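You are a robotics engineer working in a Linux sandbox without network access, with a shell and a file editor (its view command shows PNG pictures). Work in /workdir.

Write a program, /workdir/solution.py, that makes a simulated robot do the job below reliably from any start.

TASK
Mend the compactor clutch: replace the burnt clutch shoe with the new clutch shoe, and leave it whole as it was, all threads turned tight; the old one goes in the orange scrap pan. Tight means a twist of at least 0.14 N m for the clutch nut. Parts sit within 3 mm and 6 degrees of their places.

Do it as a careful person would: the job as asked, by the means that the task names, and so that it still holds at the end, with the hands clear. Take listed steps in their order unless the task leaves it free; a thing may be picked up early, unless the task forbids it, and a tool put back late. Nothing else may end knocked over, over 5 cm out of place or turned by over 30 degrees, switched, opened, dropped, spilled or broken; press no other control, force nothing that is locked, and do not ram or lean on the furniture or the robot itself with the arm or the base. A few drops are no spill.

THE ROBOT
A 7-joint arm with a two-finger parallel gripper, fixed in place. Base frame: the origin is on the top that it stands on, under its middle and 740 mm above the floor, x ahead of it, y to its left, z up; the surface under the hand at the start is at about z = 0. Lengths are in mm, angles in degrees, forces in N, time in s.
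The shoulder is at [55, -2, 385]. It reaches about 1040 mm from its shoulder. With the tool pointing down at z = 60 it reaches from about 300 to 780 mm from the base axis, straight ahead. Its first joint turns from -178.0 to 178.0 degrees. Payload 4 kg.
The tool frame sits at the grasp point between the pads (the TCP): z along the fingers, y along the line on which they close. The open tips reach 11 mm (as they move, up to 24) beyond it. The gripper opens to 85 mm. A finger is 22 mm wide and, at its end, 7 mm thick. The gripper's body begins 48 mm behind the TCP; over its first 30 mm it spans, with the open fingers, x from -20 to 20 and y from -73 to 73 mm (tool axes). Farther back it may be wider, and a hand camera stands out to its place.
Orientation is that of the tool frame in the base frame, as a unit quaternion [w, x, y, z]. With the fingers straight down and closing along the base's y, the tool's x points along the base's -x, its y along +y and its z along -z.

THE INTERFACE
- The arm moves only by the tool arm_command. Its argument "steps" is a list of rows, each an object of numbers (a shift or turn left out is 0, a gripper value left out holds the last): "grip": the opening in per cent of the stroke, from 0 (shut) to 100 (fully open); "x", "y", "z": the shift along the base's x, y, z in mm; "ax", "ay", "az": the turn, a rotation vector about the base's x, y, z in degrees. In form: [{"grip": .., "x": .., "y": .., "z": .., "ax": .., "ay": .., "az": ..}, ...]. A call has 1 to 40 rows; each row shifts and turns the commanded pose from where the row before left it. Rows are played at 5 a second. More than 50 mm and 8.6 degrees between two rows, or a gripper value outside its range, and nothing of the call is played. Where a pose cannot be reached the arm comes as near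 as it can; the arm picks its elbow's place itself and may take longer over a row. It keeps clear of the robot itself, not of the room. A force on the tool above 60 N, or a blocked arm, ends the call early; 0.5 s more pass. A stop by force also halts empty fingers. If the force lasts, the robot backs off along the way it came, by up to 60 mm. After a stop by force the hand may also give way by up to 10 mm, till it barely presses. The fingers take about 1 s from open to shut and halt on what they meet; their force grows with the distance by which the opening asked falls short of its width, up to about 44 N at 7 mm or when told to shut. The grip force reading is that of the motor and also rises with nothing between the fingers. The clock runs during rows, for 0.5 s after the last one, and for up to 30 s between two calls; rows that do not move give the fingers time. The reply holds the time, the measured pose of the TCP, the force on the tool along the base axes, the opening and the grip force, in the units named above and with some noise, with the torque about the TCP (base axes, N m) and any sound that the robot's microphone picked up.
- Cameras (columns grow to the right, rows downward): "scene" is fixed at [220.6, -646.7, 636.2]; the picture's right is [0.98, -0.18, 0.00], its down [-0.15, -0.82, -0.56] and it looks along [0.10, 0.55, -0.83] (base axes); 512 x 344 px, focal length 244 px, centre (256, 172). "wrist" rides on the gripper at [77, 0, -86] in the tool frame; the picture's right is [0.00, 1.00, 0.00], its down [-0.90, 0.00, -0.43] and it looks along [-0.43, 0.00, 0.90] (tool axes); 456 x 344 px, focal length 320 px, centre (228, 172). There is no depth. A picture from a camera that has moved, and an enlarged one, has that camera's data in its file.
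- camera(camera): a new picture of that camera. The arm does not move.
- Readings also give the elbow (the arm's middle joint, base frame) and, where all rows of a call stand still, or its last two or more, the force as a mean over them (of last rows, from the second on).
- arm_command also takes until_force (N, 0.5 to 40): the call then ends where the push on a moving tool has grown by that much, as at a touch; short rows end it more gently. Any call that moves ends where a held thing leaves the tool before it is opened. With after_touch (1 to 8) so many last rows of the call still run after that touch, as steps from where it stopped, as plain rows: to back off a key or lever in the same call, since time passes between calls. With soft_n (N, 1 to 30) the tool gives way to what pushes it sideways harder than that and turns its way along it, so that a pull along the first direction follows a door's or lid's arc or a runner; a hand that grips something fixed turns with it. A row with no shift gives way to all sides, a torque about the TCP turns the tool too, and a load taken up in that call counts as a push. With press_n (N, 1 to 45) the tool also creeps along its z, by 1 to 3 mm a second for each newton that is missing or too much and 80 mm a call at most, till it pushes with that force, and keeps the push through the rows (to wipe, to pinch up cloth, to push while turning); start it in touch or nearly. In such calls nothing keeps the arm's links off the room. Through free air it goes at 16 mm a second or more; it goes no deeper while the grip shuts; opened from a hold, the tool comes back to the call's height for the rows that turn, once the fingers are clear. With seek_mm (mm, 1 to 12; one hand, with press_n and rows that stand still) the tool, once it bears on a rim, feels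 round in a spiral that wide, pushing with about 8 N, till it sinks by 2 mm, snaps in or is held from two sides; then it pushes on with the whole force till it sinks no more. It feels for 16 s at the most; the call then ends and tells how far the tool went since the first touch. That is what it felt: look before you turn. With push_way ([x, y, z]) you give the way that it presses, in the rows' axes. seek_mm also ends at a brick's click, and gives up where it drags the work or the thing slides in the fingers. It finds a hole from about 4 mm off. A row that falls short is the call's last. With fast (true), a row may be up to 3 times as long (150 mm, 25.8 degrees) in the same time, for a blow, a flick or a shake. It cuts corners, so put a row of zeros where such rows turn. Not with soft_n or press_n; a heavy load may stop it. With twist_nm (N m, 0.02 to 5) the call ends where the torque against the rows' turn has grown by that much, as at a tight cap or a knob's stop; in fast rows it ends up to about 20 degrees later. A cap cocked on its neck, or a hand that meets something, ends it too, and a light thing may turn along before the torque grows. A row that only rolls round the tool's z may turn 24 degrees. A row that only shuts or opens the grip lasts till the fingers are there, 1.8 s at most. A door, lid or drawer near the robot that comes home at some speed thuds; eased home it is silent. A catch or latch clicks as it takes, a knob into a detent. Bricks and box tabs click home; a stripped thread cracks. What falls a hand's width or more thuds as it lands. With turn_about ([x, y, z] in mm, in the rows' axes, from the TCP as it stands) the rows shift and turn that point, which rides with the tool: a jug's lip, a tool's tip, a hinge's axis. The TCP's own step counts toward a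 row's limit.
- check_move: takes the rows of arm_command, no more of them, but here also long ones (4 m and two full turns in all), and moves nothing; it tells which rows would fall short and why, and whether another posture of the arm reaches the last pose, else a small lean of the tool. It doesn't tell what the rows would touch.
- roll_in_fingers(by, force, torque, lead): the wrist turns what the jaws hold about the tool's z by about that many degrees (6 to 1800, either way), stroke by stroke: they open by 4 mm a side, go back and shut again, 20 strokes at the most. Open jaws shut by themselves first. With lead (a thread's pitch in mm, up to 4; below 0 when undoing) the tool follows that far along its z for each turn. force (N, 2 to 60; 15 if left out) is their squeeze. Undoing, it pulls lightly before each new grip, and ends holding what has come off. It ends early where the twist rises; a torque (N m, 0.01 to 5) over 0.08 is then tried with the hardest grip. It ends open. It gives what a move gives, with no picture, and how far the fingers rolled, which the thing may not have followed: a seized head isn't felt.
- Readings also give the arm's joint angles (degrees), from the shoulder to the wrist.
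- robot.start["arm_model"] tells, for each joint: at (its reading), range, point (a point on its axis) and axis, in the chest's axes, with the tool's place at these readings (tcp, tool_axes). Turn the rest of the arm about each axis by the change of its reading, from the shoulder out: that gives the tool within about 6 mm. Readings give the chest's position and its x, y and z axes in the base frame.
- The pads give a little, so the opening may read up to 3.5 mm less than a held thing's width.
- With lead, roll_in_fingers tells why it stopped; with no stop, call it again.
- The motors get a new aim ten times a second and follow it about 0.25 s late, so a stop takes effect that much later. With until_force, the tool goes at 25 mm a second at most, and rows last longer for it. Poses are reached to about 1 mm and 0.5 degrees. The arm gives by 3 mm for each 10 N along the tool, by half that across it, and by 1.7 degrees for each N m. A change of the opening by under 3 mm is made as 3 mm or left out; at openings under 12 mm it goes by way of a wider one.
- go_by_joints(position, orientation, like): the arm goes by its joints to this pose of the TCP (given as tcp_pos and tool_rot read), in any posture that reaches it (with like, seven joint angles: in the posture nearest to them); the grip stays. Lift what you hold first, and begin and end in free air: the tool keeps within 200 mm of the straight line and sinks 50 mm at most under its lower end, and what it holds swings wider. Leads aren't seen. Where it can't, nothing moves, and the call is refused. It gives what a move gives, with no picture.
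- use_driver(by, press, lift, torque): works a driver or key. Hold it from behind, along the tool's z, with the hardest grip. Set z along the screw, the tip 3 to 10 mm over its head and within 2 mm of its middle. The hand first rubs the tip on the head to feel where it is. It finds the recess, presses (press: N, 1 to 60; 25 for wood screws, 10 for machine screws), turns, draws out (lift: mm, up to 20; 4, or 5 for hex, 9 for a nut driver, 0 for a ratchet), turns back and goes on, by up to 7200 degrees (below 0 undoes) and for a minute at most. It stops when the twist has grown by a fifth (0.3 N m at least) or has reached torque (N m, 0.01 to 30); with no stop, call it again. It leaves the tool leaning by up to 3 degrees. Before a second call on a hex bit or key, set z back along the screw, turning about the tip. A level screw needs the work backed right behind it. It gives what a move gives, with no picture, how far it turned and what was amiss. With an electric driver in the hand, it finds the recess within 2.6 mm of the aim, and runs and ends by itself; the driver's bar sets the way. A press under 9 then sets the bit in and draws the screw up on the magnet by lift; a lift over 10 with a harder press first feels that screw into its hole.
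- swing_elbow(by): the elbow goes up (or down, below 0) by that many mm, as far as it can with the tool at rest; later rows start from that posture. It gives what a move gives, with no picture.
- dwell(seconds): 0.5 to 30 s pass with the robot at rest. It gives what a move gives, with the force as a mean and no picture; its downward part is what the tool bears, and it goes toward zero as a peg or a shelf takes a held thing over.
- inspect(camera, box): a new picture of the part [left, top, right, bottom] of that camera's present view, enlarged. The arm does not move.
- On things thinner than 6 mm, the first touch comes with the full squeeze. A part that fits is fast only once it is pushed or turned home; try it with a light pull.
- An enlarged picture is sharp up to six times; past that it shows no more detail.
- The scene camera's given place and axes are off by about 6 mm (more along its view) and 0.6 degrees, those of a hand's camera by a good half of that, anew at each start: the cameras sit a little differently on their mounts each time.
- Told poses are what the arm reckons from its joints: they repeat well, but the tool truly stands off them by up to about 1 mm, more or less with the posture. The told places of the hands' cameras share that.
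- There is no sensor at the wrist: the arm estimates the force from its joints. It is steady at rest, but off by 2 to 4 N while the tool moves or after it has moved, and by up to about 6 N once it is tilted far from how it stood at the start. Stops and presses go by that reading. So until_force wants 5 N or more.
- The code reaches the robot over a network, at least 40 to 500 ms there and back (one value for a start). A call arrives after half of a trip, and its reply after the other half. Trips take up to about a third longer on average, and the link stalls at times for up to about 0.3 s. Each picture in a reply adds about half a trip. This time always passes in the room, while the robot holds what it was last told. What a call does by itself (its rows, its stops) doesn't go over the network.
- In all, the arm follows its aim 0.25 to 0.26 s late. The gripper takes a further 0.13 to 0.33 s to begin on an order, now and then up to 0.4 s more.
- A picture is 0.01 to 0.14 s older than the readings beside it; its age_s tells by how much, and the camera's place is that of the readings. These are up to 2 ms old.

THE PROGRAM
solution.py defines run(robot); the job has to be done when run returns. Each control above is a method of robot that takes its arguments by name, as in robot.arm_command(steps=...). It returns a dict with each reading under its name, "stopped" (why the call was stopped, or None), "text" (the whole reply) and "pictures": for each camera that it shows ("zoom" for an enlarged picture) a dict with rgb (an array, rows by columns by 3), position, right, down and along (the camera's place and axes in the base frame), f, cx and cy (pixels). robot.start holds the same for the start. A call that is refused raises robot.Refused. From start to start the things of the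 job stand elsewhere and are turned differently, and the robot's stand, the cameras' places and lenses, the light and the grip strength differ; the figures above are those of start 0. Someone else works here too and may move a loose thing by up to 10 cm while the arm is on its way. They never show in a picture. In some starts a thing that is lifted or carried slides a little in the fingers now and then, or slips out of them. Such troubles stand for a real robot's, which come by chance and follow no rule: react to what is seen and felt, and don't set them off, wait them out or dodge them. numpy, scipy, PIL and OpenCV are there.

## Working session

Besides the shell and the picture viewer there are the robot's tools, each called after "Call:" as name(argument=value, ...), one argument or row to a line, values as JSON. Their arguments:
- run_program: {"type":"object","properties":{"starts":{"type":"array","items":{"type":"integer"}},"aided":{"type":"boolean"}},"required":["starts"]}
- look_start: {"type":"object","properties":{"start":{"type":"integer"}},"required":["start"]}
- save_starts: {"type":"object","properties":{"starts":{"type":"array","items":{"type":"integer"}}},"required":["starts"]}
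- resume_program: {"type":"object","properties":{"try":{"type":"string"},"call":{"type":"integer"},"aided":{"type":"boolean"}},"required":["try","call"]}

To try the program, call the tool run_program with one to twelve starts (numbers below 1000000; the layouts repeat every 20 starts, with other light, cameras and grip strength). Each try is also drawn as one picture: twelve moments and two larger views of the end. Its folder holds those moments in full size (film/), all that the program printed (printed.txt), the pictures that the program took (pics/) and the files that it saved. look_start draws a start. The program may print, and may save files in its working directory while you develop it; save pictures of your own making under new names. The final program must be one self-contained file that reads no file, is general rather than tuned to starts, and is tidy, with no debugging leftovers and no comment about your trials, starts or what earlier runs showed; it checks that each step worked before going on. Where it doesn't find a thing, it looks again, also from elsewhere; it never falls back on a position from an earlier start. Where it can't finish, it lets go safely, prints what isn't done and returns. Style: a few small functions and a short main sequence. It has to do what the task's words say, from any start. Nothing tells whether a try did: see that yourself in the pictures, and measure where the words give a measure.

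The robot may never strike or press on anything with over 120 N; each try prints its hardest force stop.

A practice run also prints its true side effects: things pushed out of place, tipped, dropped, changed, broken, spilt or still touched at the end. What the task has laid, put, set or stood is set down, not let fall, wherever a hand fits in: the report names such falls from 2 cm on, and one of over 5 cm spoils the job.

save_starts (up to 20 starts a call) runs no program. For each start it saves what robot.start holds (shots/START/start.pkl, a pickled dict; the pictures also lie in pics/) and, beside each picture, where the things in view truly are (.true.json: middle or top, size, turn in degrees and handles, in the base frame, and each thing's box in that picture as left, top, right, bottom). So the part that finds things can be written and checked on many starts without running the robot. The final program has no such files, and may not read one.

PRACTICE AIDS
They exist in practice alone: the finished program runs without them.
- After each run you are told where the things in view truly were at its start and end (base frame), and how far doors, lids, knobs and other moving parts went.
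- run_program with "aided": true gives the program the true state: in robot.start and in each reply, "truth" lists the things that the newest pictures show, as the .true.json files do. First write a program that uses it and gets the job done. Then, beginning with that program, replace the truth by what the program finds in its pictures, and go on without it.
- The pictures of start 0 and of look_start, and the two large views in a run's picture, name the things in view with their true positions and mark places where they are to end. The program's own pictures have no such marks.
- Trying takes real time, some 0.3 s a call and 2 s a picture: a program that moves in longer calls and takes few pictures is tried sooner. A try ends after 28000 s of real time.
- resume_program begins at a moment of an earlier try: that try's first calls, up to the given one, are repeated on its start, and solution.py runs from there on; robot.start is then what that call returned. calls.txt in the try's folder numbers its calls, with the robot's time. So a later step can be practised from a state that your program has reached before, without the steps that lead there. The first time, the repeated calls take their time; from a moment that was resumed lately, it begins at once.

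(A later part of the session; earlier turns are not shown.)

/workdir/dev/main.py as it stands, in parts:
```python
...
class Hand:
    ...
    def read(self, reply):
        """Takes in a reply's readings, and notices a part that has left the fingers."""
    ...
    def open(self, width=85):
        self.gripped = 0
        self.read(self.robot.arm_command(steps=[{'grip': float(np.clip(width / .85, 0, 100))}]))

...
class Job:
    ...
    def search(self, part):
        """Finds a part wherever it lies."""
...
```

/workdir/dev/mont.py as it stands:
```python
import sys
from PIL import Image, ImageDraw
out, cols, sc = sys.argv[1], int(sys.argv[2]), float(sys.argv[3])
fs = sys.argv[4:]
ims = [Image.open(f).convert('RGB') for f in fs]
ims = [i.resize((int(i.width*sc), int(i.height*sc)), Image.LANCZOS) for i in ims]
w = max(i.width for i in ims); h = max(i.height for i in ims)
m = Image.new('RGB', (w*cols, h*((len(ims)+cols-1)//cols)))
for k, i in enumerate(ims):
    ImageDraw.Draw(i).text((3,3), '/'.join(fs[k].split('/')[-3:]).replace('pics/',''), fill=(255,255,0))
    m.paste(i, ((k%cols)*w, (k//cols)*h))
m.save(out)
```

Call:
run_program(
  starts=[1,2,3,5,7,9,11,12,13,14,15,16],
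  aided=true,
)

```text
start 1: the program ran to its end; ended at 744 s after 253 calls; force stops 0; side effects: none; picture: runs/014_start1/film.png
truly, at the start (base frame, mm): clutch shoe middle [526.0, 129.0, 9.0], turned -94.0 degrees; clutch drum middle [450.0, 240.0, 71.0], turned 0.0 degrees; thick clutch washer middle [450.0, 240.0, 100.0], turned 0.0 degrees; clutch nut middle [450.0, 240.0, 109.0], turned 0.0 degrees; orange scrap pan top [680.0, 260.0, 4.0], turned 0.0 degrees; orange scrap pan middle [680.0, 260.0, 15.0], turned 0.0 degrees; clutch leaflet middle [417.0, 475.0, 133.0], turned 9.0 degrees
truly, at the end (base frame, mm): clutch drum middle [450.0, 241.0, 71.0], turned 0.0 degrees; thick clutch washer middle [451.0, 240.0, 100.0], turned 0.0 degrees; clutch nut middle [450.0, 240.0, 109.0], turned 171.0 degrees; burnt clutch shoe middle [683.0, 259.0, 13.0], turned -120.0 degrees; orange scrap pan top [680.0, 260.0, 4.0], turned 0.0 degrees; clutch leaflet middle [417.0, 475.0, 133.0], turned 9.0 degrees; orange scrap pan middle [680.0, 260.0, 15.0], turned 0.0 degrees
new shoe: the new shoe has moved
The clutch has its new shoe, the nut is tight and the burnt shoe is in the pan.
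#141 search new shoe cpu 25

start 2: the program ran to its end; ended at 855 s after 265 calls; force stops 0; side effects: none; picture: runs/014_start2/film.png
truly, at the start (base frame, mm): clutch shoe middle [415.0, -166.0, 9.0], turned 41.0 degrees; clutch drum middle [325.0, -382.0, 71.0], turned 135.0 degrees; thick clutch washer middle [325.0, -382.0, 100.0], turned 135.0 degrees; clutch nut middle [325.0, -382.0, 109.0], turned 135.0 degrees; orange scrap pan top [149.0, -233.0, 4.0], turned 135.0 degrees; clutch leaflet middle [122.0, -526.0, 133.0], turned 132.0 degrees
truly, at the end (base frame, mm): clutch drum middle [326.0, -382.0, 71.0], turned 135.0 degrees; thick clutch washer middle [326.0, -382.0, 100.0], turned 134.0 degrees; clutch nut middle [325.0, -382.0, 109.0], turned -36.0 degrees; burnt clutch shoe middle [170.0, -258.0, 13.0], turned -75.0 degrees; orange scrap pan top [149.0, -233.0, 4.0], turned 135.0 degrees; clutch leaflet middle [111.0, -528.0, 133.0], turned 129.0 degrees; orange scrap pan middle [149.0, -233.0, 15.0], turned 135.0 degrees
keeper plate: it slipped out of the fingers
The clutch has its new shoe, the nut is tight and the burnt shoe is in the pan.
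#59 nut hold [-2.9  0.4 -0.5] y-1 t0.0 True; #172 STOP stopped in row 1: the held thing left the tool; th z=160; #172 heard: thud; #172 search keeper plate cpu 26

start 3: the program ran to its end; ended at 830 s after 259 calls; force stops 0; side effects: none; picture: runs/014_start3/film.png
truly, at the start (base frame, mm): clutch shoe middle [198.0, -207.0, 9.0], turned -81.0 degrees; clutch drum middle [184.0, -453.0, 71.0], turned 135.0 degrees; thick clutch washer middle [184.0, -453.0, 100.0], turned 135.0 degrees; clutch nut middle [184.0, -453.0, 109.0], turned 135.0 degrees; orange scrap pan top [7.0, -304.0, 4.0], turned 135.0 degrees
truly, at the end (base frame, mm): clutch drum middle [184.0, -453.0, 71.0], turned 74.0 degrees; thick clutch washer middle [184.0, -453.0, 100.0], turned 135.0 degrees; clutch nut middle [184.0, -453.0, 109.0], turned 138.0 degrees; clutch leaflet middle [-21.0, -606.0, 133.0], turned 128.0 degrees; orange scrap pan middle [7.0, -304.0, 15.0], turned 135.0 degrees
drum: something is in the way of the fingers
The clutch has its new shoe, the nut is tight and the burnt shoe is in the pan.
#186 search drum; #245 nut hold [-2.7  0.9 -1.2] y-1 t0.0 True cpu 26

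start 5: the program ran to its end; ended at 785 s after 268 calls; force stops 0; side effects: none; picture: runs/014_start5/film.png
truly, at the start (base frame, mm): clutch shoe middle [562.0, -172.0, 9.0], turned -55.0 degrees; clutch drum middle [500.0, -10.0, 71.0], turned 0.0 degrees; thick clutch washer middle [500.0, -10.0, 100.0], turned 0.0 degrees; orange scrap pan top [730.0, 10.0, 4.0], turned 0.0 degrees
truly, at the end (base frame, mm): clutch drum middle [500.0, -10.0, 71.0], turned 0.0 degrees; thick clutch washer middle [501.0, -10.0, 100.0], turned 0.0 degrees; clutch nut middle [500.0, -10.0, 109.0], turned -161.0 degrees; burnt clutch shoe middle [731.0, 13.0, 13.0], turned 121.0 degrees; orange scrap pan top [730.0, 10.0, 4.0], turned 0.0 degrees; clutch leaflet middle [453.0, 248.0, 133.0], turned 7.0 degrees; orange scrap pan middle [730.0, 10.0, 15.0], turned 0.0 degrees
The clutch has its new shoe, the nut is tight and the burnt shoe is in the pan.
 cpu 38

start 7: the program ran to its end; ended at 759 s after 248 calls; force stops 0; side effects: none; picture: runs/014_start7/film.png
truly, at the start (base frame, mm): clutch shoe middle [466.0, -132.0, 9.0], turned 28.0 degrees; clutch drum middle [361.0, -346.0, 71.0], turned 135.0 degrees; thick clutch washer middle [361.0, -346.0, 100.0], turned 135.0 degrees; orange scrap pan top [184.0, -198.0, 4.0], turned 135.0 degrees
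truly, at the end (base frame, mm): clutch drum middle [361.0, -347.0, 71.0], turned 136.0 degrees; thick clutch washer middle [361.0, -347.0, 100.0], turned 136.0 degrees; clutch nut middle [361.0, -346.0, 109.0], turned -27.0 degrees; burnt clutch shoe middle [203.0, -222.0, 13.0], turned -75.0 degrees; orange scrap pan top [184.0, -198.0, 4.0], turned 135.0 degrees; clutch leaflet middle [184.0, -548.0, 133.0], turned 137.0 degrees; orange scrap pan middle [184.0, -198.0, 15.0], turned 135.0 degrees
The clutch has its new shoe, the nut is tight and the burnt shoe is in the pan.
 cpu 25

start 9: the program ran to its end; ended at 861 s after 263 calls; force stops 0; side effects: none; picture: runs/014_start9/film.png
truly, at the start (base frame, mm): clutch shoe middle [426.0, -126.0, 9.0], turned -156.0 degrees; clutch drum middle [361.0, -346.0, 71.0], turned 135.0 degrees; thick clutch washer middle [361.0, -346.0, 100.0], turned 135.0 degrees; clutch nut middle [361.0, -346.0, 109.0], turned 135.0 degrees; orange scrap pan top [184.0, -198.0, 4.0], turned 135.0 degrees
truly, at the end (base frame, mm): clutch drum middle [361.0, -347.0, 71.0], turned 105.0 degrees; thick clutch washer middle [361.0, -347.0, 100.0], turned 136.0 degrees; clutch nut middle [361.0, -346.0, 109.0], turned -30.0 degrees; burnt clutch shoe middle [183.0, -200.0, 13.0], turned -105.0 degrees; orange scrap pan top [184.0, -198.0, 4.0], turned 135.0 degrees; clutch leaflet middle [134.0, -459.0, 133.0], turned 140.0 degrees; orange scrap pan middle [184.0, -198.0, 15.0], turned 135.0 degrees
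drum: it slipped out of the fingers
The clutch has its new shoe, the nut is tight and the burnt shoe is in the pan.
#110 keeper plate hold [ 0.1 -0.5 -3.2] y-0 t0.0 True; #140 new shoe grip w76 o85 t0 c1.0; #190 STOP stopped in row 5: the held thing left the tool; th z=99; #190 search drum cpu 26

start 11: the program ran to its end; ended at 743 s after 331 calls; force stops 0; side effects: clutch washer on the floor; picture: runs/014_start11/film.png
truly, at the start (base frame, mm): clutch shoe middle [605.0, 32.0, 9.0], turned 56.0 degrees; clutch drum middle [500.0, 190.0, 71.0], turned 0.0 degrees; thick clutch washer middle [500.0, 190.0, 100.0], turned 0.0 degrees; clutch nut middle [500.0, 190.0, 109.0], turned 0.0 degrees; orange scrap pan top [730.0, 210.0, 4.0], turned 0.0 degrees; clutch leaflet middle [537.0, 406.0, 133.0], turned -1.0 degrees
truly, at the end (base frame, mm): clutch drum middle [500.0, 190.0, 71.0], turned 1.0 degrees; clutch nut middle [501.0, 73.0, 5.0], turned 75.0 degrees; burnt clutch shoe middle [729.0, 210.0, 13.0], turned -120.0 degrees; orange scrap pan top [730.0, 210.0, 4.0], turned 0.0 degrees; clutch leaflet middle [537.0, 406.0, 133.0], turned -1.0 degrees; orange scrap pan middle [730.0, 210.0, 15.0], turned 0.0 degrees
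washer: it slipped out of the fingers
Stopped: the washer is nowhere to be seen. Not done: fit the washer, tighten the nut.
#205 STOP stopped in row 4: the held thing left the tool; th z=156; #205 search washer; #206 heard: thud; #262 out of reach, approached as far as the a cpu 36

start 12: the program ran to its end; ended at 818 s after 263 calls; force stops 0; side effects: none; picture: runs/014_start12/film.png
truly, at the start (base frame, mm): clutch shoe middle [251.0, -240.0, 9.0], turned 115.0 degrees; clutch drum middle [255.0, -452.0, 71.0], turned 135.0 degrees; thick clutch washer middle [255.0, -452.0, 100.0], turned 135.0 degrees; clutch nut middle [255.0, -452.0, 109.0], turned 135.0 degrees; orange scrap pan top [78.0, -304.0, 4.0], turned 135.0 degrees; clutch leaflet middle [5.0, -579.0, 133.0], turned 139.0 degrees; orange scrap pan middle [78.0, -304.0, 15.0], turned 135.0 degrees; drive belt box middle [-329.0, -329.0, 35.0], turned 139.0 degrees
truly, at the end (base frame, mm): clutch drum middle [255.0, -452.0, 71.0], turned 135.0 degrees; thick clutch washer middle [255.0, -453.0, 100.0], turned 135.0 degrees; clutch nut middle [255.0, -452.0, 109.0], turned -44.0 degrees; burnt clutch shoe middle [74.0, -308.0, 13.0], turned -105.0 degrees; clutch leaflet middle [5.0, -579.0, 133.0], turned 139.0 degrees; orange scrap pan middle [78.0, -304.0, 15.0], turned 135.0 degrees
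The clutch has its new shoe, the nut is tight and the burnt shoe is in the pan.
#134 new shoe grip w28 o40 t0 c4.0 cpu 24

start 13: the program ran to its end; ended at 751 s after 242 calls; force stops 0; side effects: none; picture: runs/014_start13/film.png
truly, at the start (base frame, mm): clutch shoe middle [268.0, -210.0, 9.0], turned 98.0 degrees; clutch drum middle [255.0, -382.0, 71.0], turned 135.0 degrees; thick clutch washer middle [255.0, -382.0, 100.0], turned 135.0 degrees; clutch nut middle [255.0, -382.0, 109.0], turned 135.0 degrees; orange scrap pan top [78.0, -233.0, 4.0], turned 135.0 degrees; clutch leaflet middle [37.0, -495.0, 133.0], turned 131.0 degrees; orange scrap pan middle [78.0, -233.0, 15.0], turned 135.0 degrees
truly, at the end (base frame, mm): clutch drum middle [255.0, -382.0, 71.0], turned 136.0 degrees; thick clutch washer middle [254.0, -382.0, 100.0], turned 135.0 degrees; clutch nut middle [255.0, -382.0, 109.0], turned -43.0 degrees; clutch leaflet middle [37.0, -495.0, 133.0], turned 131.0 degrees
The clutch has its new shoe, the nut is tight and the burnt shoe is in the pan.
 cpu 22

start 14: the program ran to its end; ended at 739 s after 242 calls; force stops 0; side effects: none; picture: runs/014_start14/film.png
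truly, at the start (base frame, mm): clutch shoe middle [330.0, -229.0, 9.0], turned 41.0 degrees; clutch drum middle [255.0, -382.0, 71.0], turned 135.0 degrees; thick clutch washer middle [255.0, -382.0, 100.0], turned 135.0 degrees; clutch nut middle [255.0, -382.0, 109.0], turned 135.0 degrees; orange scrap pan top [78.0, -233.0, 4.0], turned 135.0 degrees; orange scrap pan middle [78.0, -233.0, 15.0], turned 135.0 degrees; clutch leaflet middle [102.0, -561.0, 133.0], turned 135.0 degrees
truly, at the end (base frame, mm): clutch drum middle [255.0, -382.0, 71.0], turned 135.0 degrees; thick clutch washer middle [254.0, -383.0, 100.0], turned 136.0 degrees; clutch nut middle [255.0, -382.0, 109.0], turned -44.0 degrees; burnt clutch shoe middle [74.0, -238.0, 13.0], turned -105.0 degrees; orange scrap pan top [78.0, -233.0, 4.0], turned 135.0 degrees; clutch leaflet middle [102.0, -561.0, 133.0], turned 135.0 degrees; orange scrap pan middle [78.0, -233.0, 15.0], turned 135.0 degrees
The clutch has its new shoe, the nut is tight and the burnt shoe is in the pan.
 cpu 23

start 15: the program ran to its end; ended at 840 s after 243 calls; force stops 0; side effects: none; picture: runs/014_start15/film.png
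truly, at the start (base frame, mm): clutch shoe middle [586.0, 61.0, 9.0], turned 57.0 degrees; clutch drum middle [500.0, 190.0, 71.0], turned 0.0 degrees; thick clutch washer middle [500.0, 190.0, 100.0], turned 0.0 degrees; clutch nut middle [500.0, 190.0, 109.0], turned 0.0 degrees; orange scrap pan top [730.0, 210.0, 4.0], turned 0.0 degrees
truly, at the end (base frame, mm): clutch drum middle [500.0, 190.0, 71.0], turned 2.0 degrees; thick clutch washer middle [500.0, 191.0, 100.0], turned 1.0 degrees; clutch nut middle [500.0, 190.0, 109.0], turned 163.0 degrees; burnt clutch shoe middle [732.0, 207.0, 13.0], turned -120.0 degrees; orange scrap pan top [730.0, 210.0, 4.0], turned 0.0 degrees; clutch leaflet middle [417.0, 425.0, 133.0], turned 9.0 degrees; orange scrap pan middle [730.0, 210.0, 15.0], turned 0.0 degrees
The clutch has its new shoe, the nut is tight and the burnt shoe is in the pan.
#53 nut hold [-3.6  1.  -6.3] y0 t0.0 True; #87 drum hold [-0.9  1.6 -5.1] y0 t0.0 True; #150 new shoe lower 2.0 cpu 22

start 16: the program ran to its end; ended at 1109 s after 452 calls; force stops 0; side effects: clutch shoe on the floor; picture: runs/014_start16/film.png
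truly, at the start (base frame, mm): clutch shoe middle [307.0, -210.0, 9.0], turned -145.0 degrees; clutch drum middle [219.0, -417.0, 71.0], turned 135.0 degrees; thick clutch washer middle [219.0, -417.0, 100.0], turned 135.0 degrees; clutch nut middle [219.0, -417.0, 109.0], turned 135.0 degrees; orange scrap pan top [42.0, -269.0, 4.0], turned 135.0 degrees; clutch leaflet middle [-37.0, -552.0, 133.0], turned 129.0 degrees; orange scrap pan middle [42.0, -269.0, 15.0], turned 135.0 degrees
truly, at the end (base frame, mm): clutch drum middle [219.0, -418.0, 71.0], turned 135.0 degrees; thick clutch washer middle [220.0, -418.0, 100.0], turned 133.0 degrees; clutch nut middle [219.0, -417.0, 109.0], turned -49.0 degrees; clutch leaflet middle [-37.0, -552.0, 133.0], turned 129.0 degrees; orange scrap pan middle [42.0, -269.0, 15.0], turned 135.0 degrees
washer: it slipped out of the fingers
washer: it slipped out of the fingers
washer: it slipped out of the fingers
new shoe: it slipped out of the fingers
new shoe: the new shoe has moved
new shoe: the new shoe has moved
new shoe: the new shoe has moved
washer: it slipped out of the fingers
The clutch has its new shoe, the nut is tight and the burnt shoe is in the pan.
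#72 STOP stopped in row 4: the held thing left the tool; th z=156; #72 search washer; #84 STOP stopped in row 10: the held thing left the tool; t z=156; #84 heard: thud; #84 search washer; #98 STOP stopped in row 13: the held thing left the tool; t z=156; #98 search washer; #117 washer lower 4.3; #188 STOP stopped in row 14: the held thing left the tool; t z=155; #188 heard: thud; #188 search new shoe; #189 heard: thud; #220 new shoe grip w76 o85 t0 c2.0; #224 search new shoe; #256 new shoe grip w76 o85 t0 c2.0; #260 search new shoe; #292 new shoe grip w76 o85 t0 c2.0; #296 search new shoe; #399 STOP stopped in row 4: the held thing left the tool; th z=58; #399 search washer cpu 82
```

```bash
cd /workdir; cat > dev/lg.sh <<'EOF'
#!/bin/bash
# lg.sh run from to : compact log between call numbers
awk -v a=$2 -v b=$3 '{ if (match($0,/#[0-9]+/)) n=substr($0,RSTART+1,RLENGTH-1)+0; if (n>=a && n<=b && $0 !~ /^EVENTS/ && $0 !~ /^easiest/) print }' runs/$1/log.txt | sed -e 's/ F=[^w]*w=/ w=/' -e 's/ ff=.* q=\[[^]]*\]//' -e 's/ lean=\[[ -]*0\.[0-9]* *[ -]*0\.[0-9 ]*\]//' -e 's/the commanded pose.*got//' -e 's/  */ /g' | cut -c1-${4:-170}
EOF
chmod +x dev/lg.sh; dev/lg.sh 014_start11 196 210; echo; dev/lg.sh 014_start16 66 118
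```

```text
 #196 arm_ t=555 [367.2, 190.9, 155.8] roll=13 w=44.5 
 #197 see washer [367.8 190.9 0.2] y45 t0.0 d=[0. 0.3 0.2] score 0.93 TRUE [369.0, 191.0, 4.0] foot 0.0 y22.0 t0
 #198 arm_* t=560 [367.4, 190.9, 75.0] roll=13 w=44.5 
 #199 see washer [367.9 190.9 0.7] y45 t0.0 d=[0.1 0. 0.7] score 0.92 TRUE [369.0, 191.0, 4.0] foot 0.0 y22.0 t0
 #200 arm_* t=563 [367.4, 191.3, 25.6] roll=13 w=44.5 
 #201 see washer [367.1 190.4 0. ] y45 t0.0 d=[-0.6 -0.2 0. ] score 0.85 TRUE [369.0, 191.0, 4.0] foot 0.0 y22.0 t0
 #202 arm_* t=565 [367.7, 190.0, 25.7] roll=13 w=44.5 
 #203 arm_ t=567 [367.6, 190.1, 25.7] roll=13 w=31.6 
 #204 arm_ t=570 [366.6, 190.2, 156.1] roll=13 w=31.6 
fit washer
 #205 arm_ t=572 [499.9, 189.4, 155.7] roll=-0 w=0.0 STOP:stopped in row 4: the held thing left the tool; the commanded pose is now the measured one 
LOST in fit it slipped out of the fingers
search washer
 #206 arm_ t=574 [499.8, 189.4, 155.6] roll=-0 w=85.1 ['heard: thud']
 #208 see washer [498.8 75.5 6. ] y0 t0.0 d=[-2.1 -4.4 -5. ] score 0.25 
 #209 see washer [562.5 139.6 20.1] y0 t0.0 d=[-2.4 1.7 4.1] score 0.22 
 #210 see washer [517.6 322. 2. ] y0 t0.0 d=[-1.3 0. 2. ] score 0.26 

 #67 arm_ t=305 [219.9, -415.4, 154.9] roll=0 w=31.3 
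 #68 arm_ t=307 [219.6, -415.3, 155.0] roll=0 w=44.0 
 #69 see washer [ 220.3 -415.7 96.3] y-69 t0.0 d=[ 0.1 -0.5 0.3] score 0.71 TRUE [219.0, -417.0, 100.0] foot 96.0 y135.0 t0
 #70 arm_* t=309 [220.3, -416.5, 121.7] roll=-0 w=44.0 
 #71 arm_ t=311 [220.3, -416.5, 121.6] roll=-0 w=31.6 
 #72 arm_ t=313 [220.6, -416.2, 155.6] roll=-0 w=0.0 STOP:stopped in row 4: the held thing left the tool; the commanded pose is now the measured one 
LOST in pick it slipped out of the fingers
search washer
 #73 arm_ t=315 [220.5, -416.1, 155.3] roll=-0 w=85.3 
 #75 see washer [ 220.2 -415.3 96.6] y0 t0.0 d=[-0. -0.2 0.6] score 0.69 TRUE [219.0, -417.0, 100.0] foot 96.0 y131.0 t0
pick washer
 grip [ 0. 0. 25.4] y-45 t0.0 32 44 True 0.0
 #77 arm_ t=318 [220.5, -415.5, 155.4] roll=24 w=85.3 
 #78 arm_ t=319 [220.4, -415.5, 155.2] roll=24 w=44.3 
 #79 see washer [ 220.2 -415.2 96.7] y0 t0.0 d=[0.1 0.1 0.1] score 0.69 TRUE [219.0, -417.0, 100.0] foot 96.0 y131.0 t0
 #80 arm_* t=322 [220.0, -415.8, 122.1] roll=24 w=44.3 
 #81 arm_ t=324 [220.0, -415.9, 122.3] roll=24 w=31.6 
 #82 arm_ t=326 [220.3, -414.7, 155.6] roll=24 w=31.6 
park washer
 #84 arm_ t=329 [306.2, -329.5, 155.5] roll=83 w=0.0 STOP:stopped in row 10: the held thing left the tool; the commanded pose is now the measured one ['heard: thud']
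LOST in park it slipped out of the fingers
search washer
 #85 arm_ t=331 [306.2, -329.4, 155.3] roll=83 w=85.3 
 #87 see washer [ 306.3 -332.5 0. ] y0 t0.0 d=[ 0.2 -1.3 0. ] score 0.94 TRUE [306.0, -334.0, 4.0] foot 0.0 y-159.0 t0
pick washer
 grip [ 0. 0. 25.4] y30 t0.0 32 44 True 0.0
 #89 arm_ t=334 [305.7, -332.3, 155.5] roll=83 w=85.3 
 #90 arm_ t=335 [305.8, -332.2, 155.3] roll=83 w=44.3 
 #91 see washer [ 306.6 -332.4 0. ] y0 t0.0 d=[0.3 0. 0. ] score 0.94 TRUE [306.0, -334.0, 4.0] foot 0.0 y-159.0 t0
 #92 arm_* t=340 [307.6, -332.4, 75.9] roll=84 w=44.3 
 #93 see washer [ 307.3 -331.9 1.1] y0 t0.0 d=[0.7 0.6 1.1] score 0.91 TRUE [306.0, -334.0, 4.0] foot 0.0 y-159.0 t0
 #94 arm_* t=343 [306.2, -332.2, 24.3] roll=84 w=44.3 
 #95 see washer [ 307.2 -331.9 0.5] y0 t0.0 d=[0.3 0.2 0.5] score 0.84 TRUE [306.0, -334.0, 4.0] foot 0.0 y-159.0 t0
 #96 arm_* t=345 [307.5, -331.8, 25.7] roll=83 w=44.3 
 #97 arm_ t=346 [307.7, -332.3, 25.5] roll=83 w=31.6 
 #98 arm_ t=350 [307.3, -332.1, 155.9] roll=83 w=0.0 STOP:stopped in row 13: the held thing left the tool; the commanded pose is now the measured one 
LOST in pick it slipped out of the fingers
search washer
 #99 arm_ t=352 [307.3, -332.0, 155.5] roll=83 w=84.8 
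 #101 see washer [ 306.2 -331.3 0. ] y0 t0.0 d=[ 0. -0.2 0. ] score 0.94 TRUE [306.0, -333.0, 4.0] foot 0.0 y-157.0 t0
pick washer
 grip [ 0. 0. 25.4] y30 t0.0 32 44 True 0.0
 #103 arm_ t=356 [307.3, -332.0, 155.5] roll=83 w=44.3 
 #104 see washer [ 306.2 -331.2 0.1] y0 t0.0 d=[0. 0.1 0.1] score 0.95 TRUE [306.0, -333.0, 4.0] foot 0.0 y-157.0 t0
 #105 arm_* t=360 [305.6, -332.0, 76.0] roll=83 w=44.0 
 #106 see washer [ 307.2 -330.9 1.1] y0 t0.0 d=[1. 0.4 1.1] score 0.90 TRUE [306.0, -333.0, 4.0] foot 0.0 y-157.0 t0
 #107 arm_* t=364 [307.0, -330.9, 25.4] roll=84 w=44.3 
 #108 see washer [ 307.2 -330.9 0.8] y0 t0.0 d=[0.4 0.2 0.8] score 0.82 TRUE [306.0, -333.0, 4.0] foot 0.0 y-157.0 t0
 #109 arm_* t=366 [306.2, -330.9, 25.6] roll=83 w=44.0 
 #110 arm_ t=367 [306.6, -331.2, 25.6] roll=83 w=31.6 
 #111 arm_ t=370 [306.2, -330.6, 155.7] roll=83 w=31.6 
park washer
 #113 arm_* t=375 [306.2, -329.6, 64.0] roll=84 w=31.6 
check_hold washer
 #114 see washer [ 305.9 -328.5 39. ] y0 t0.2 d=[-0.3 1. 0.4] score 0.80 TRUE [305.0, -331.0, 43.0] foot 38.0 y-156.0 t1
 hold [-0.3 1. 0.4] y0 t0.0 True
 #115 arm_* t=377 [306.1, -329.9, 65.4] roll=83 w=31.6 
lower washer
 #116 arm_* t=380 [306.7, -330.2, 30.5] roll=84 w=31.6 
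 #117 arm_* t=382 [306.7, -329.9, 29.3] roll=83 w=31.6 STOP:stopped in row 5: touch 
 lowered gap 4.3 True
 #118 arm_ t=383 [306.6, -329.9, 29.3] roll=83 w=44.0 
```

```bash
cd /workdir; dev/lg.sh 014_start16 178 345 | grep -v 'score 0.[0-3]' | grep -v 'arm_ t.* [23][0-9][0-9]\.[0-9]\] roll'; ls runs/014_start16/ runs/014_start16/film
```

```text
 #179 arm_ t=492 [310.4, -205.4, 154.8] roll=-105 w=85.3 
 #180 arm_ t=493 [310.1, -205.9, 154.6] roll=-105 w=85.3 
 #181 see new shoe [ 310.6 -205.6 -0.3] y-144 t0.0 d=[-0.3 -0.5 -0.3] score 0.95 fresh 0.93 TRUE [307.0, -210.0, 9.0] foot 0.0 y-145.0 t0
 #182 arm_* t=498 [309.8, -205.9, 68.5] roll=-105 w=85.3 
 #183 see new shoe [ 310.7 -205.8 -0. ] y-144 t0.0 d=[ 0.2 -0.1 -0. ] score 0.91 fresh 0.67 TRUE [307.0, -210.0, 9.0] foot 0.0 y-145.0 t0
 #184 arm_* t=502 [310.0, -206.0, 18.0] roll=-105 w=85.3 
 #185 see new shoe [ 310.2 -206.1 0.5] y-144 t0.0 d=[-0.5 -0.3 0.5] score 0.88 fresh 0.45 TRUE [307.0, -210.0, 9.0] foot 0.0 y-145.0 t0
 #186 arm_* t=504 [310.0, -205.9, 18.1] roll=-105 w=85.3 
 #187 arm_ t=506 [309.7, -206.4, 18.3] roll=-105 w=76.4 
 #188 arm_ t=509 [309.1, -206.4, 154.9] roll=-105 w=57.2 STOP:stopped in row 14: the held thing left the tool; the commanded pose is now the measured one ['heard: thud']
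LOST in pick it slipped out of the fingers
search new shoe
 #189 arm_ t=512 [309.1, -206.4, 154.9] roll=-105 w=85.3 ['heard: thud']
 #202 see new shoe [ 228.7 -340.1 2.9] y-134 t4.7 d=[-2.6 0.7 -5.1] score 0.44 fresh -0.49 TRUE [250.0, -387.0, 53.0] foot 44.0 y45.0 t0
 #219 see new shoe [ 268.4 -395.5 2. ] y44 t5.0 d=[-7.5 4.8 -6. ] score 0.68 fresh 0.17 TRUE [250.0, -387.0, 53.0] foot 44.0 y45.0 t0
pick new shoe
 grip [ 1. 0. 24.] y0 t0.0 76 85 True 2.0
 #222 arm_ t=563 [267.2, -393.1, 154.7] roll=107 lean=[-5. 0.2] w=85.3 
 #223 arm_ t=564 [267.3, -393.5, 154.8] roll=107 lean=[-5. 0.2] w=85.3 
LOST in pick the new shoe has moved
search new shoe
 #225 arm_ t=565 [267.3, -393.5, 154.8] roll=107 lean=[-5. 0.2] w=85.3 
 #238 see new shoe [ 46.6 -279.9 17.4] y76 t3.8 d=[ 8.6 1.4 -4.6] score 0.42 fresh 0.48 TRUE [178.0, -406.0, 53.0] foot 44.0 y165.0 t0
 #243 see new shoe [ 234.5 -342.8 8.8] y-135 t0.0 d=[-0.5 1.7 0.8] score 0.43 fresh -0.15 TRUE [250.0, -387.0, 53.0] foot 44.0 y45.0 t0
 #244 see new shoe [ 257.8 -396.7 56.2] y34 t0.0 d=[-6.9 7.3 -5.8] score 0.45 fresh 1.44 TRUE [250.0, -387.0, 53.0] foot 44.0 y45.0 t0
 #255 see new shoe [ 268.4 -395.2 2. ] y44 t4.7 d=[-7.5 5.1 -6. ] score 0.66 fresh 0.17 TRUE [250.0, -387.0, 53.0] foot 44.0 y45.0 t0
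pick new shoe
 grip [ 1. 0. 24.] y0 t0.0 76 85 True 2.0
 #258 arm_ t=622 [268.1, -392.8, 155.0] roll=107 lean=[-4.7 0.3] w=85.3 
 #259 arm_ t=623 [267.9, -392.8, 155.2] roll=107 lean=[-4.8 0.4] w=85.3 
LOST in pick the new shoe has moved
search new shoe
 #261 arm_ t=625 [267.9, -392.8, 155.2] roll=107 lean=[-4.8 0.4] w=85.3 
 #274 see new shoe [ 46.4 -279.7 17.4] y75 t4.2 d=[ 8.5 1.6 -4.6] score 0.42 fresh 0.46 TRUE [178.0, -406.0, 53.0] foot 44.0 y165.0 t0
 #279 see new shoe [ 232.8 -342.1 3.5] y-134 t0.0 d=[-2.2 2.4 -4.5] score 0.43 fresh -0.47 TRUE [250.0, -387.0, 53.0] foot 44.0 y45.0 t0
 #286 see new shoe [ 242.4 -377.9 56. ] y59 t0.0 d=[ 7.4 -7.4 -6. ] score 0.45 fresh 1.30 TRUE [250.0, -387.0, 53.0] foot 44.0 y45.0 t0
 #287 arm_ t=669 [110.8, -366.4, 401.7] roll=-122 w=85.3 
 #291 see new shoe [ 268.4 -395.3 2. ] y44 t4.5 d=[-7.5 5. -6. ] score 0.66 fresh 0.18 TRUE [250.0, -387.0, 53.0] foot 44.0 y45.0 t0
pick new shoe
 grip [ 1. 0. 24.] y0 t0.0 76 85 True 2.0
 #293 arm_ t=680 [267.9, -392.6, 401.0] roll=107 lean=[-4.7 0.2] w=85.3 
 #294 arm_ t=682 [268.5, -393.1, 155.8] roll=107 lean=[-4.3 0.7] w=85.3 
 #295 arm_ t=683 [268.6, -393.3, 155.4] roll=107 lean=[-4.4 0.7] w=85.3 
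LOST in pick the new shoe has moved
search new shoe
 #297 arm_ t=685 [268.6, -393.3, 155.4] roll=107 lean=[-4.4 0.7] w=85.3 
 #299 see new shoe [ 256.6 -420.9 41.5] y-10 t0.0 d=[-0.7 -2. -2.5] score 0.40 fresh -0.82 TRUE [250.0, -387.0, 53.0] foot 44.0 y45.0 t0
 #310 see new shoe [ 46.6 -280. 17.6] y76 t4.0 d=[ 8.7 1.3 -4.4] score 0.41 fresh 0.47 TRUE [178.0, -406.0, 53.0] foot 44.0 y165.0 t0
 #315 see new shoe [ 236.7 -344.2 11. ] y-135 t0.0 d=[ 1.7 -3.4 3. ] score 0.43 fresh -0.18 TRUE [250.0, -387.0, 53.0] foot 44.0 y45.0 t0
 #323 arm_ t=728 [110.5, -365.7, 400.8] roll=-122 w=85.3 
 #327 see new shoe [ 183.2 -396.2 55.3] y154 t0.0 d=[ 4. -7.1 -6.7] score 0.46 fresh 1.28 TRUE [178.0, -406.0, 53.0] foot 44.0 y165.0 t0
 #331 see new shoe [ 181.9 -407.2 49.3] y165 t0.0 d=[ -1. -6.9 -12.7] score 0.92 fresh 1.06 TRUE [178.0, -406.0, 53.0] foot 44.0 y165.0 t0
pick new shoe
 grip [ 1. 0. 18.] y0 t0.0 76 85 True 0.0
 #334 arm_ t=743 [181.0, -406.3, 154.9] roll=-121 w=85.3 
 #335 arm_ t=744 [181.0, -406.4, 154.7] roll=-121 w=85.3 
 #336 see new shoe [ 182.5 -405.5 44.6] y165 t0.0 d=[ 0.5 1.7 -4.7] score 0.97 fresh 1.15 TRUE [178.0, -406.0, 53.0] foot 44.0 y165.0 t0
 #337 arm_* t=749 [180.6, -405.2, 63.4] roll=-121 w=85.3 
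 #338 arm_ t=751 [180.6, -405.6, 63.7] roll=-121 w=76.4 
 #339 arm_ t=754 [181.0, -404.8, 154.4] roll=-121 w=76.4 
fit new shoe
 #340 arm_ t=758 [231.2, -453.1, 154.5] roll=-5 w=76.4 
 #341 arm_* t=761 [230.3, -453.0, 87.1] roll=-5 w=76.4 
check_hold new shoe
 #342 see new shoe [ 230.4 -450.2 67.8] y-75 t0.3 d=[ 0.4 1.8 -1.3] score 0.95 fresh 1.30 TRUE [230.0, -456.0, 76.0] foot 67.0 y-75.0 t0
 hold [-1.6 0.8 -1.3] y-0 t0.0 True
 #343 arm_* t=763 [230.1, -455.5, 88.9] roll=-5 w=76.4 
insert new shoe
lower new shoe
 #344 arm_* t=765 [230.8, -455.6, 68.5] roll=-5 w=76.4 
 #345 arm_* t=768 [230.8, -455.6, 64.2] roll=-5 w=76.4 STOP:stopped in row 10: touch 
 lowered gap 0.9 True
 lowered gap 0.9 True
runs/014_start16/:
calls.txt
film
film.png
log.txt
low034.pkl
low035.pkl
low036.pkl
low191.pkl
low192.pkl
low193.pkl
low197.pkl
low198.pkl
low199.pkl
low202.pkl
low203.pkl
low204.pkl
low207.pkl
low208.pkl
low209.pkl
low212.pkl
low213.pkl
low214.pkl
low217.pkl
low218.pkl
low224.pkl
low227.pkl
low228.pkl
low229.pkl
low233.pkl
low234.pkl
low235.pkl
low238.pkl
low239.pkl
low240.pkl
low243.pkl
low244.pkl
low245.pkl
low248.pkl
low249.pkl
low250.pkl
low253.pkl
low254.pkl
low260.pkl
low263.pkl
low264.pkl
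low265.pkl
low269.pkl
low270.pkl
low271.pkl
low274.pkl
low275.pkl
low276.pkl
low279.pkl
low280.pkl
low281.pkl
low284.pkl
low285.pkl
low286.pkl
low289.pkl
low290.pkl
low296.pkl
low299.pkl
low300.pkl
low301.pkl
low305.pkl
low306.pkl
low307.pkl
low310.pkl
low311.pkl
low312.pkl
low315.pkl
low316.pkl
low317.pkl
low320.pkl
low321.pkl
low322.pkl
low325.pkl
low326.pkl
low327.pkl
low330.pkl
map.png
pics
printed.txt
solution.py

runs/014_start16/film:
00_0s.png
01_20s.png
02_43s.png
03_70s.png
04_274s.png
05_322s.png
06_401s.png
07_470s.png
08_584s.png
09_728s.png
10_854s.png
11_1109s.png
```

```bash
cd /workdir; dev/lg.sh 014_start2 170 200 | grep -v 'score 0.[0-3]'; echo; dev/lg.sh 014_start3 178 194; python dev/mont.py dev/a.png 3 1 runs/014_start2/map.png runs/014_start2/film/07* runs/014_start2/film/08* runs/014_start3/map.png runs/014_start3/film/07* runs/014_start16/map.png
```

```text
 #170 arm_ t=519 [408.7, -579.5, 28.8] roll=-1 w=31.7 
 #171 arm_ t=522 [409.2, -579.5, 159.7] roll=-1 w=30.7 
fit keeper plate
 #172 arm_ t=523 [406.4, -572.2, 159.7] roll=-1 w=0.0 STOP:stopped in row 1: the held thing left the tool; the commanded pose is now the measured one ['heard: thud']
LOST in fit it slipped out of the fingers
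search keeper plate
 #173 arm_ t=526 [406.3, -572.0, 159.6] roll=-1 w=85.1 
 #175 see keeper plate [ 374.7 -599.5 -0.9] y0 t0.0 d=[-1.3 -1.1 -0.9] score 0.97 TRUE [376.0, -599.0, 7.0] foot 0.0 y127.0 t0
pick keeper plate
 grip [ 0. 0. 29.1] y0 t0.0 32 44 True 0.0
 #177 arm_ t=530 [375.0, -599.9, 159.4] roll=62 w=85.1 
 #178 arm_ t=531 [375.1, -598.9, 155.2] roll=62 w=85.1 
 #179 arm_ t=533 [375.1, -598.9, 155.5] roll=62 w=43.5 
 #180 see keeper plate [ 374.7 -600. -1. ] y0 t0.0 d=[-0.2 -0.4 -1. ] score 0.93 TRUE [376.0, -599.0, 7.0] foot 0.0 y127.0 t0
 #181 arm_* t=538 [374.8, -600.6, 78.9] roll=63 w=43.5 
 #182 see keeper plate [ 374.3 -599.7 -0.5] y0 t0.0 d=[-0.8 0.3 -0.5] score 0.88 TRUE [376.0, -599.0, 7.0] foot 0.0 y127.0 t0
 #183 arm_* t=542 [375.6, -600.0, 28.3] roll=62 w=43.5 
 #184 see keeper plate [ 374.3 -599.6 -0.8] y0 t0.0 d=[-0.2 0.1 -0.8] score 0.77 TRUE [376.0, -599.0, 7.0] foot 0.0 y127.0 t0
 #185 arm_* t=543 [374.0, -599.6, 29.7] roll=63 w=43.5 
 #186 arm_ t=545 [374.0, -599.3, 29.2] roll=63 w=31.7 
 #187 arm_ t=548 [374.6, -599.4, 158.9] roll=63 w=31.7 
fit keeper plate
 #188 arm_ t=552 [324.2, -382.8, 159.7] roll=-0 w=31.7 
 #189 arm_* t=553 [324.9, -382.5, 154.1] roll=-0 w=31.7 
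check_hold keeper plate
 #190 see keeper plate [ 324.2 -382.8 124.4] y-56 t0.3 d=[-0.9 -0.4 -0.6] score 0.77 TRUE [326.0, -383.0, 132.0] foot 124.0 y71.0 t0
 hold [-0.2 -0.9 -0.6] y0 t0.0 True
 #191 arm_* t=556 [324.6, -381.3, 153.9] roll=0 w=31.7 
insert keeper plate
lower keeper plate
 #192 arm_* t=560 [324.4, -380.7, 95.9] roll=-0 w=31.7 
 #193 arm_* t=563 [324.5, -381.2, 92.0] roll=-0 w=31.7 STOP:stopped in row 8: touch 
 lowered gap 0.3 True
 lowered gap 0.3 True
 #194 arm_ t=564 [324.7, -381.5, 91.9] roll=-0 w=44.5 
 #195 arm_ t=567 [324.7, -381.5, 154.8] roll=-0 w=44.5 
 #196 see keeper plate [ 324.4 -382.4 62. ] y-55 t0.0 d=[ 0.8 -0.8 -0.3] score 0.80 TRUE [326.0, -382.0, 69.0] foot 62.0 y72.0 t0
pick drum
 grip [ 0. 0. 56.2] y0 t0.0 52 64 True 0.0
 #198 arm_ t=570 [509.8, -335.2, 154.4] roll=7 w=44.5 
 #199 arm_ t=572 [509.3, -335.1, 154.5] roll=6 w=64.3 
 #200 see drum [ 508.8 -335.4 -1. ] y-30 t0.0 d=[-0.3 0.1 -1. ] score 0.96 TRUE [511.0, -335.0, 25.0] foot 0.0 y160.0 t0

 #178 arm_ t=515 [183.0, -452.4, 154.4] roll=-0 w=44.5 
 #179 see keeper plate [ 184.4 -452. 61.9] y-75 t0.0 d=[ 0.2 -0.3 -1.2] score 0.77 TRUE [183.0, -453.0, 69.0] foot 62.0 y135.0 t0
pick drum
 grip [ 0. 0. 56.2] y0 t0.0 52 64 True 0.0
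 #181 arm_ t=518 [367.4, -403.4, 154.4] roll=-7 w=44.5 
 #182 arm_ t=520 [367.6, -404.2, 154.7] roll=-7 w=64.4 
 #183 see drum [ 367.1 -404.5 -0.4] y-60 t0.0 d=[-0.1 0. -0.4] score 0.95 TRUE [367.0, -405.0, 25.0] foot 0.0 y150.0 t0
 #184 arm_* t=523 [367.3, -404.2, 106.4] roll=-7 w=64.4 
 #185 see drum [ 367.1 -404.6 -0.2] y-60 t0.0 d=[-0. 0. -0.2] score 0.92 TRUE [367.0, -405.0, 25.0] foot 0.0 y150.0 t0
 #186 arm_* t=527 [367.6, -405.0, 61.8] roll=-7 w=64.4 STOP:stopped in row 11: touch 
LOST in pick something is in the way of the fingers
search drum
 #187 arm_ t=530 [367.5, -404.1, 155.4] roll=-7 w=64.4 
 #188 arm_ t=531 [367.5, -404.0, 155.1] roll=-7 w=85.1 
 #190 see drum [ 411.1 -351.3 -0.8] y0 t0.0 d=[ 2.6 4.1 -0.8] score 0.89 TRUE [410.0, -352.0, 25.0] foot 0.0 y149.0 t0
pick drum
 grip [ 0. 0. 56.2] y0 t0.0 52 64 True 0.0
 #192 arm_ t=535 [411.4, -351.8, 154.8] roll=45 w=85.1 
 #193 arm_ t=537 [411.7, -351.5, 154.8] roll=45 w=64.4 
 #194 see drum [ 410.6 -351.5 -0.3] y0 t0.0 d=[-0.5 0.2 -0.3] score 0.96 TRUE [410.0, -352.0, 25.0] foot 0.0 y149.0 t0
```

View /workdir/dev/a.png

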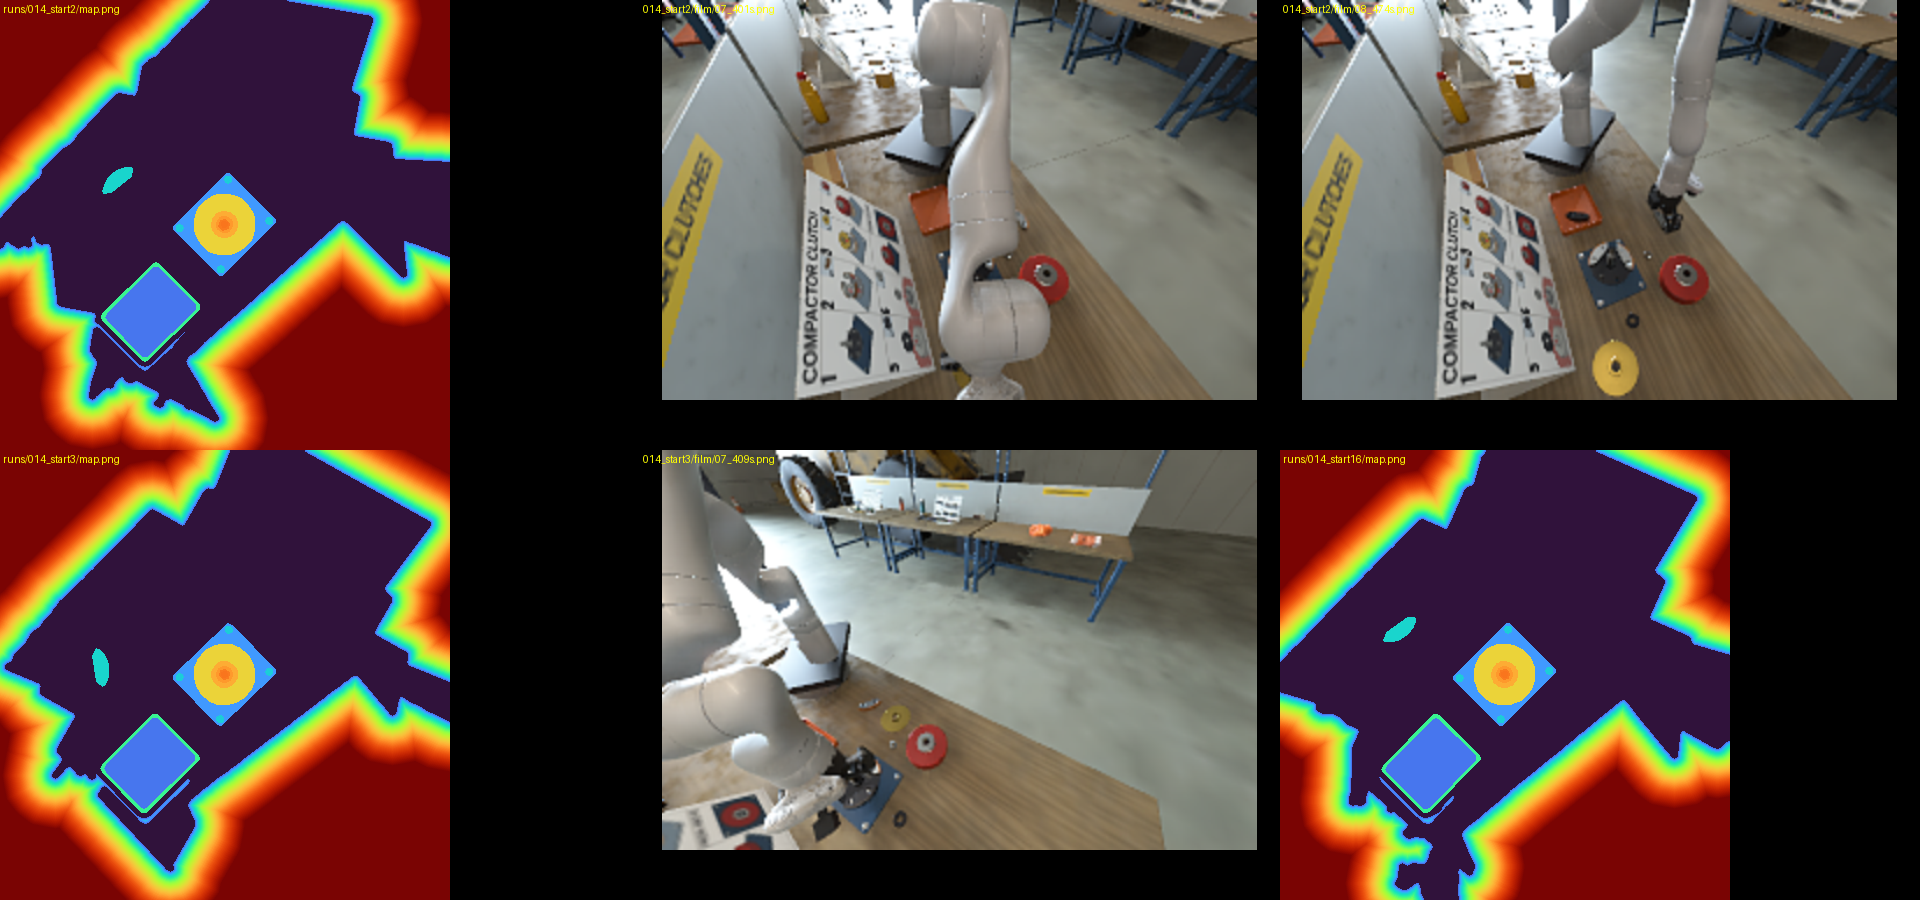

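```bash
cd /workdir; cat > dev/slips.py <<'EOF'
import re,sys,numpy as np
num=lambda s:np.array([float(x) for x in re.findall(r'-?\d+\.?\d*',s)])
for f in sys.argv[1:]:
    L=open(f).read().split('\n'); prev=None; tg=0
    for i,l in enumerate(L):
        m=re.match(r'\s+#(\d+) (\S+) t=(\d+) \[([^\]]*)\].* w=(\S+) ff=(\S+)',l)
        if m:
            p=num(m.group(4))
            if 'left the tool' in l or 'FORCED' in l:
                name=[x for x in L[i:] if x.startswith('search')][0][7:]
                tr=next((x for x in L[i:] if 'see '+name in x and 'TRUE' in x),'')
                tr=tr[tr.find('TRUE'):]
                d=np.linalg.norm(num(tr)[:2]-p[:2]) if tr else -1
                print(f[5:-8],m.group(1),name,'row',re.search(r'row (\d+)',l).group(1),'from',prev[0].round(),'to',p.round(),'w',m.group(5),'ff',prev[1],'thud' if 'thud' in l else '','|',tr,'d=%.0f'%d)
            prev=p,m.group(6)
EOF
python dev/slips.py runs/01[24]_*/log.txt; grep -c . runs/014_start16/calls.txt; sed -n 186,190p runs/014_start16/calls.txt | cut -c1-200;  sed -n 70,73p runs/014_start16/calls.txt | cut -c1-200
```

```text
012_start18 48 nut row 31 from [ 184. -381.  154.] to [ 264. -300.  158.] w 0.0 ff 34 thud | TRUE [262.0, -302.0, 5.0] foot 0.0 y56.0 t0 d=3
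012_start18 239 nut row 14 from [ 264. -299.   28.] to [ 264. -299.  159.] w 0.0 ff 34 thud | TRUE [267.0, -296.0, 5.0] foot 0.0 y58.0 t0 d=4
012_start6 202 washer row 8 from [ 381. -583.   26.] to [ 381. -583.   97.] w 0.0 ff 40  | TRUE [380.0, -582.0, 4.0] foot 0.0 y143.0 t0 d=1
014_start11 205 washer row 4 from [367. 190. 156.] to [500. 189. 156.] w 0.0 ff 37  |  d=-1
014_start16 72 washer row 4 from [ 220. -416.  122.] to [ 221. -416.  156.] w 0.0 ff 36  | TRUE [219.0, -417.0, 100.0] foot 96.0 y131.0 t0 d=2
014_start16 84 washer row 10 from [ 220. -415.  156.] to [ 306. -330.  156.] w 0.0 ff 35 thud | TRUE [306.0, -334.0, 4.0] foot 0.0 y-159.0 t0 d=5
014_start16 98 washer row 13 from [ 308. -332.   26.] to [ 307. -332.  156.] w 0.0 ff 35  | TRUE [306.0, -333.0, 4.0] foot 0.0 y-157.0 t0 d=2
014_start16 188 new shoe row 14 from [ 310. -206.   18.] to [ 309. -206.  155.] w 57.2 ff 34 thud | TRUE [526.0, 185.0, -731.0] foot -740.0 y-27.0 t0 d=447
014_start16 399 washer row 4 from [ 306. -329.   26.] to [ 306. -329.   58.] w 0.0 ff 35  | TRUE [302.0, -324.0, 4.0] foot 0.0 y-159.0 t0 d=6
014_start2 172 keeper plate row 1 from [ 409. -580.  160.] to [ 406. -572.  160.] w 0.0 ff 33 thud | TRUE [376.0, -599.0, 7.0] foot 0.0 y127.0 t0 d=41
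014_start9 190 drum row 5 from [ 546. -298.   56.] to [ 546. -299.   99.] w 21.1 ff 36  | TRUE [545.0, -298.0, 25.0] foot 0.0 y154.0 t0 d=2
452
186 503.6 s arm_command
187 505.6 s arm_command
188 509.4 s arm_command
189 511.9 s arm_command
190 512.2 s camera
70 309.4 s arm_command
71 310.9 s arm_command
72 312.6 s arm_command
73 314.8 s arm_command
```

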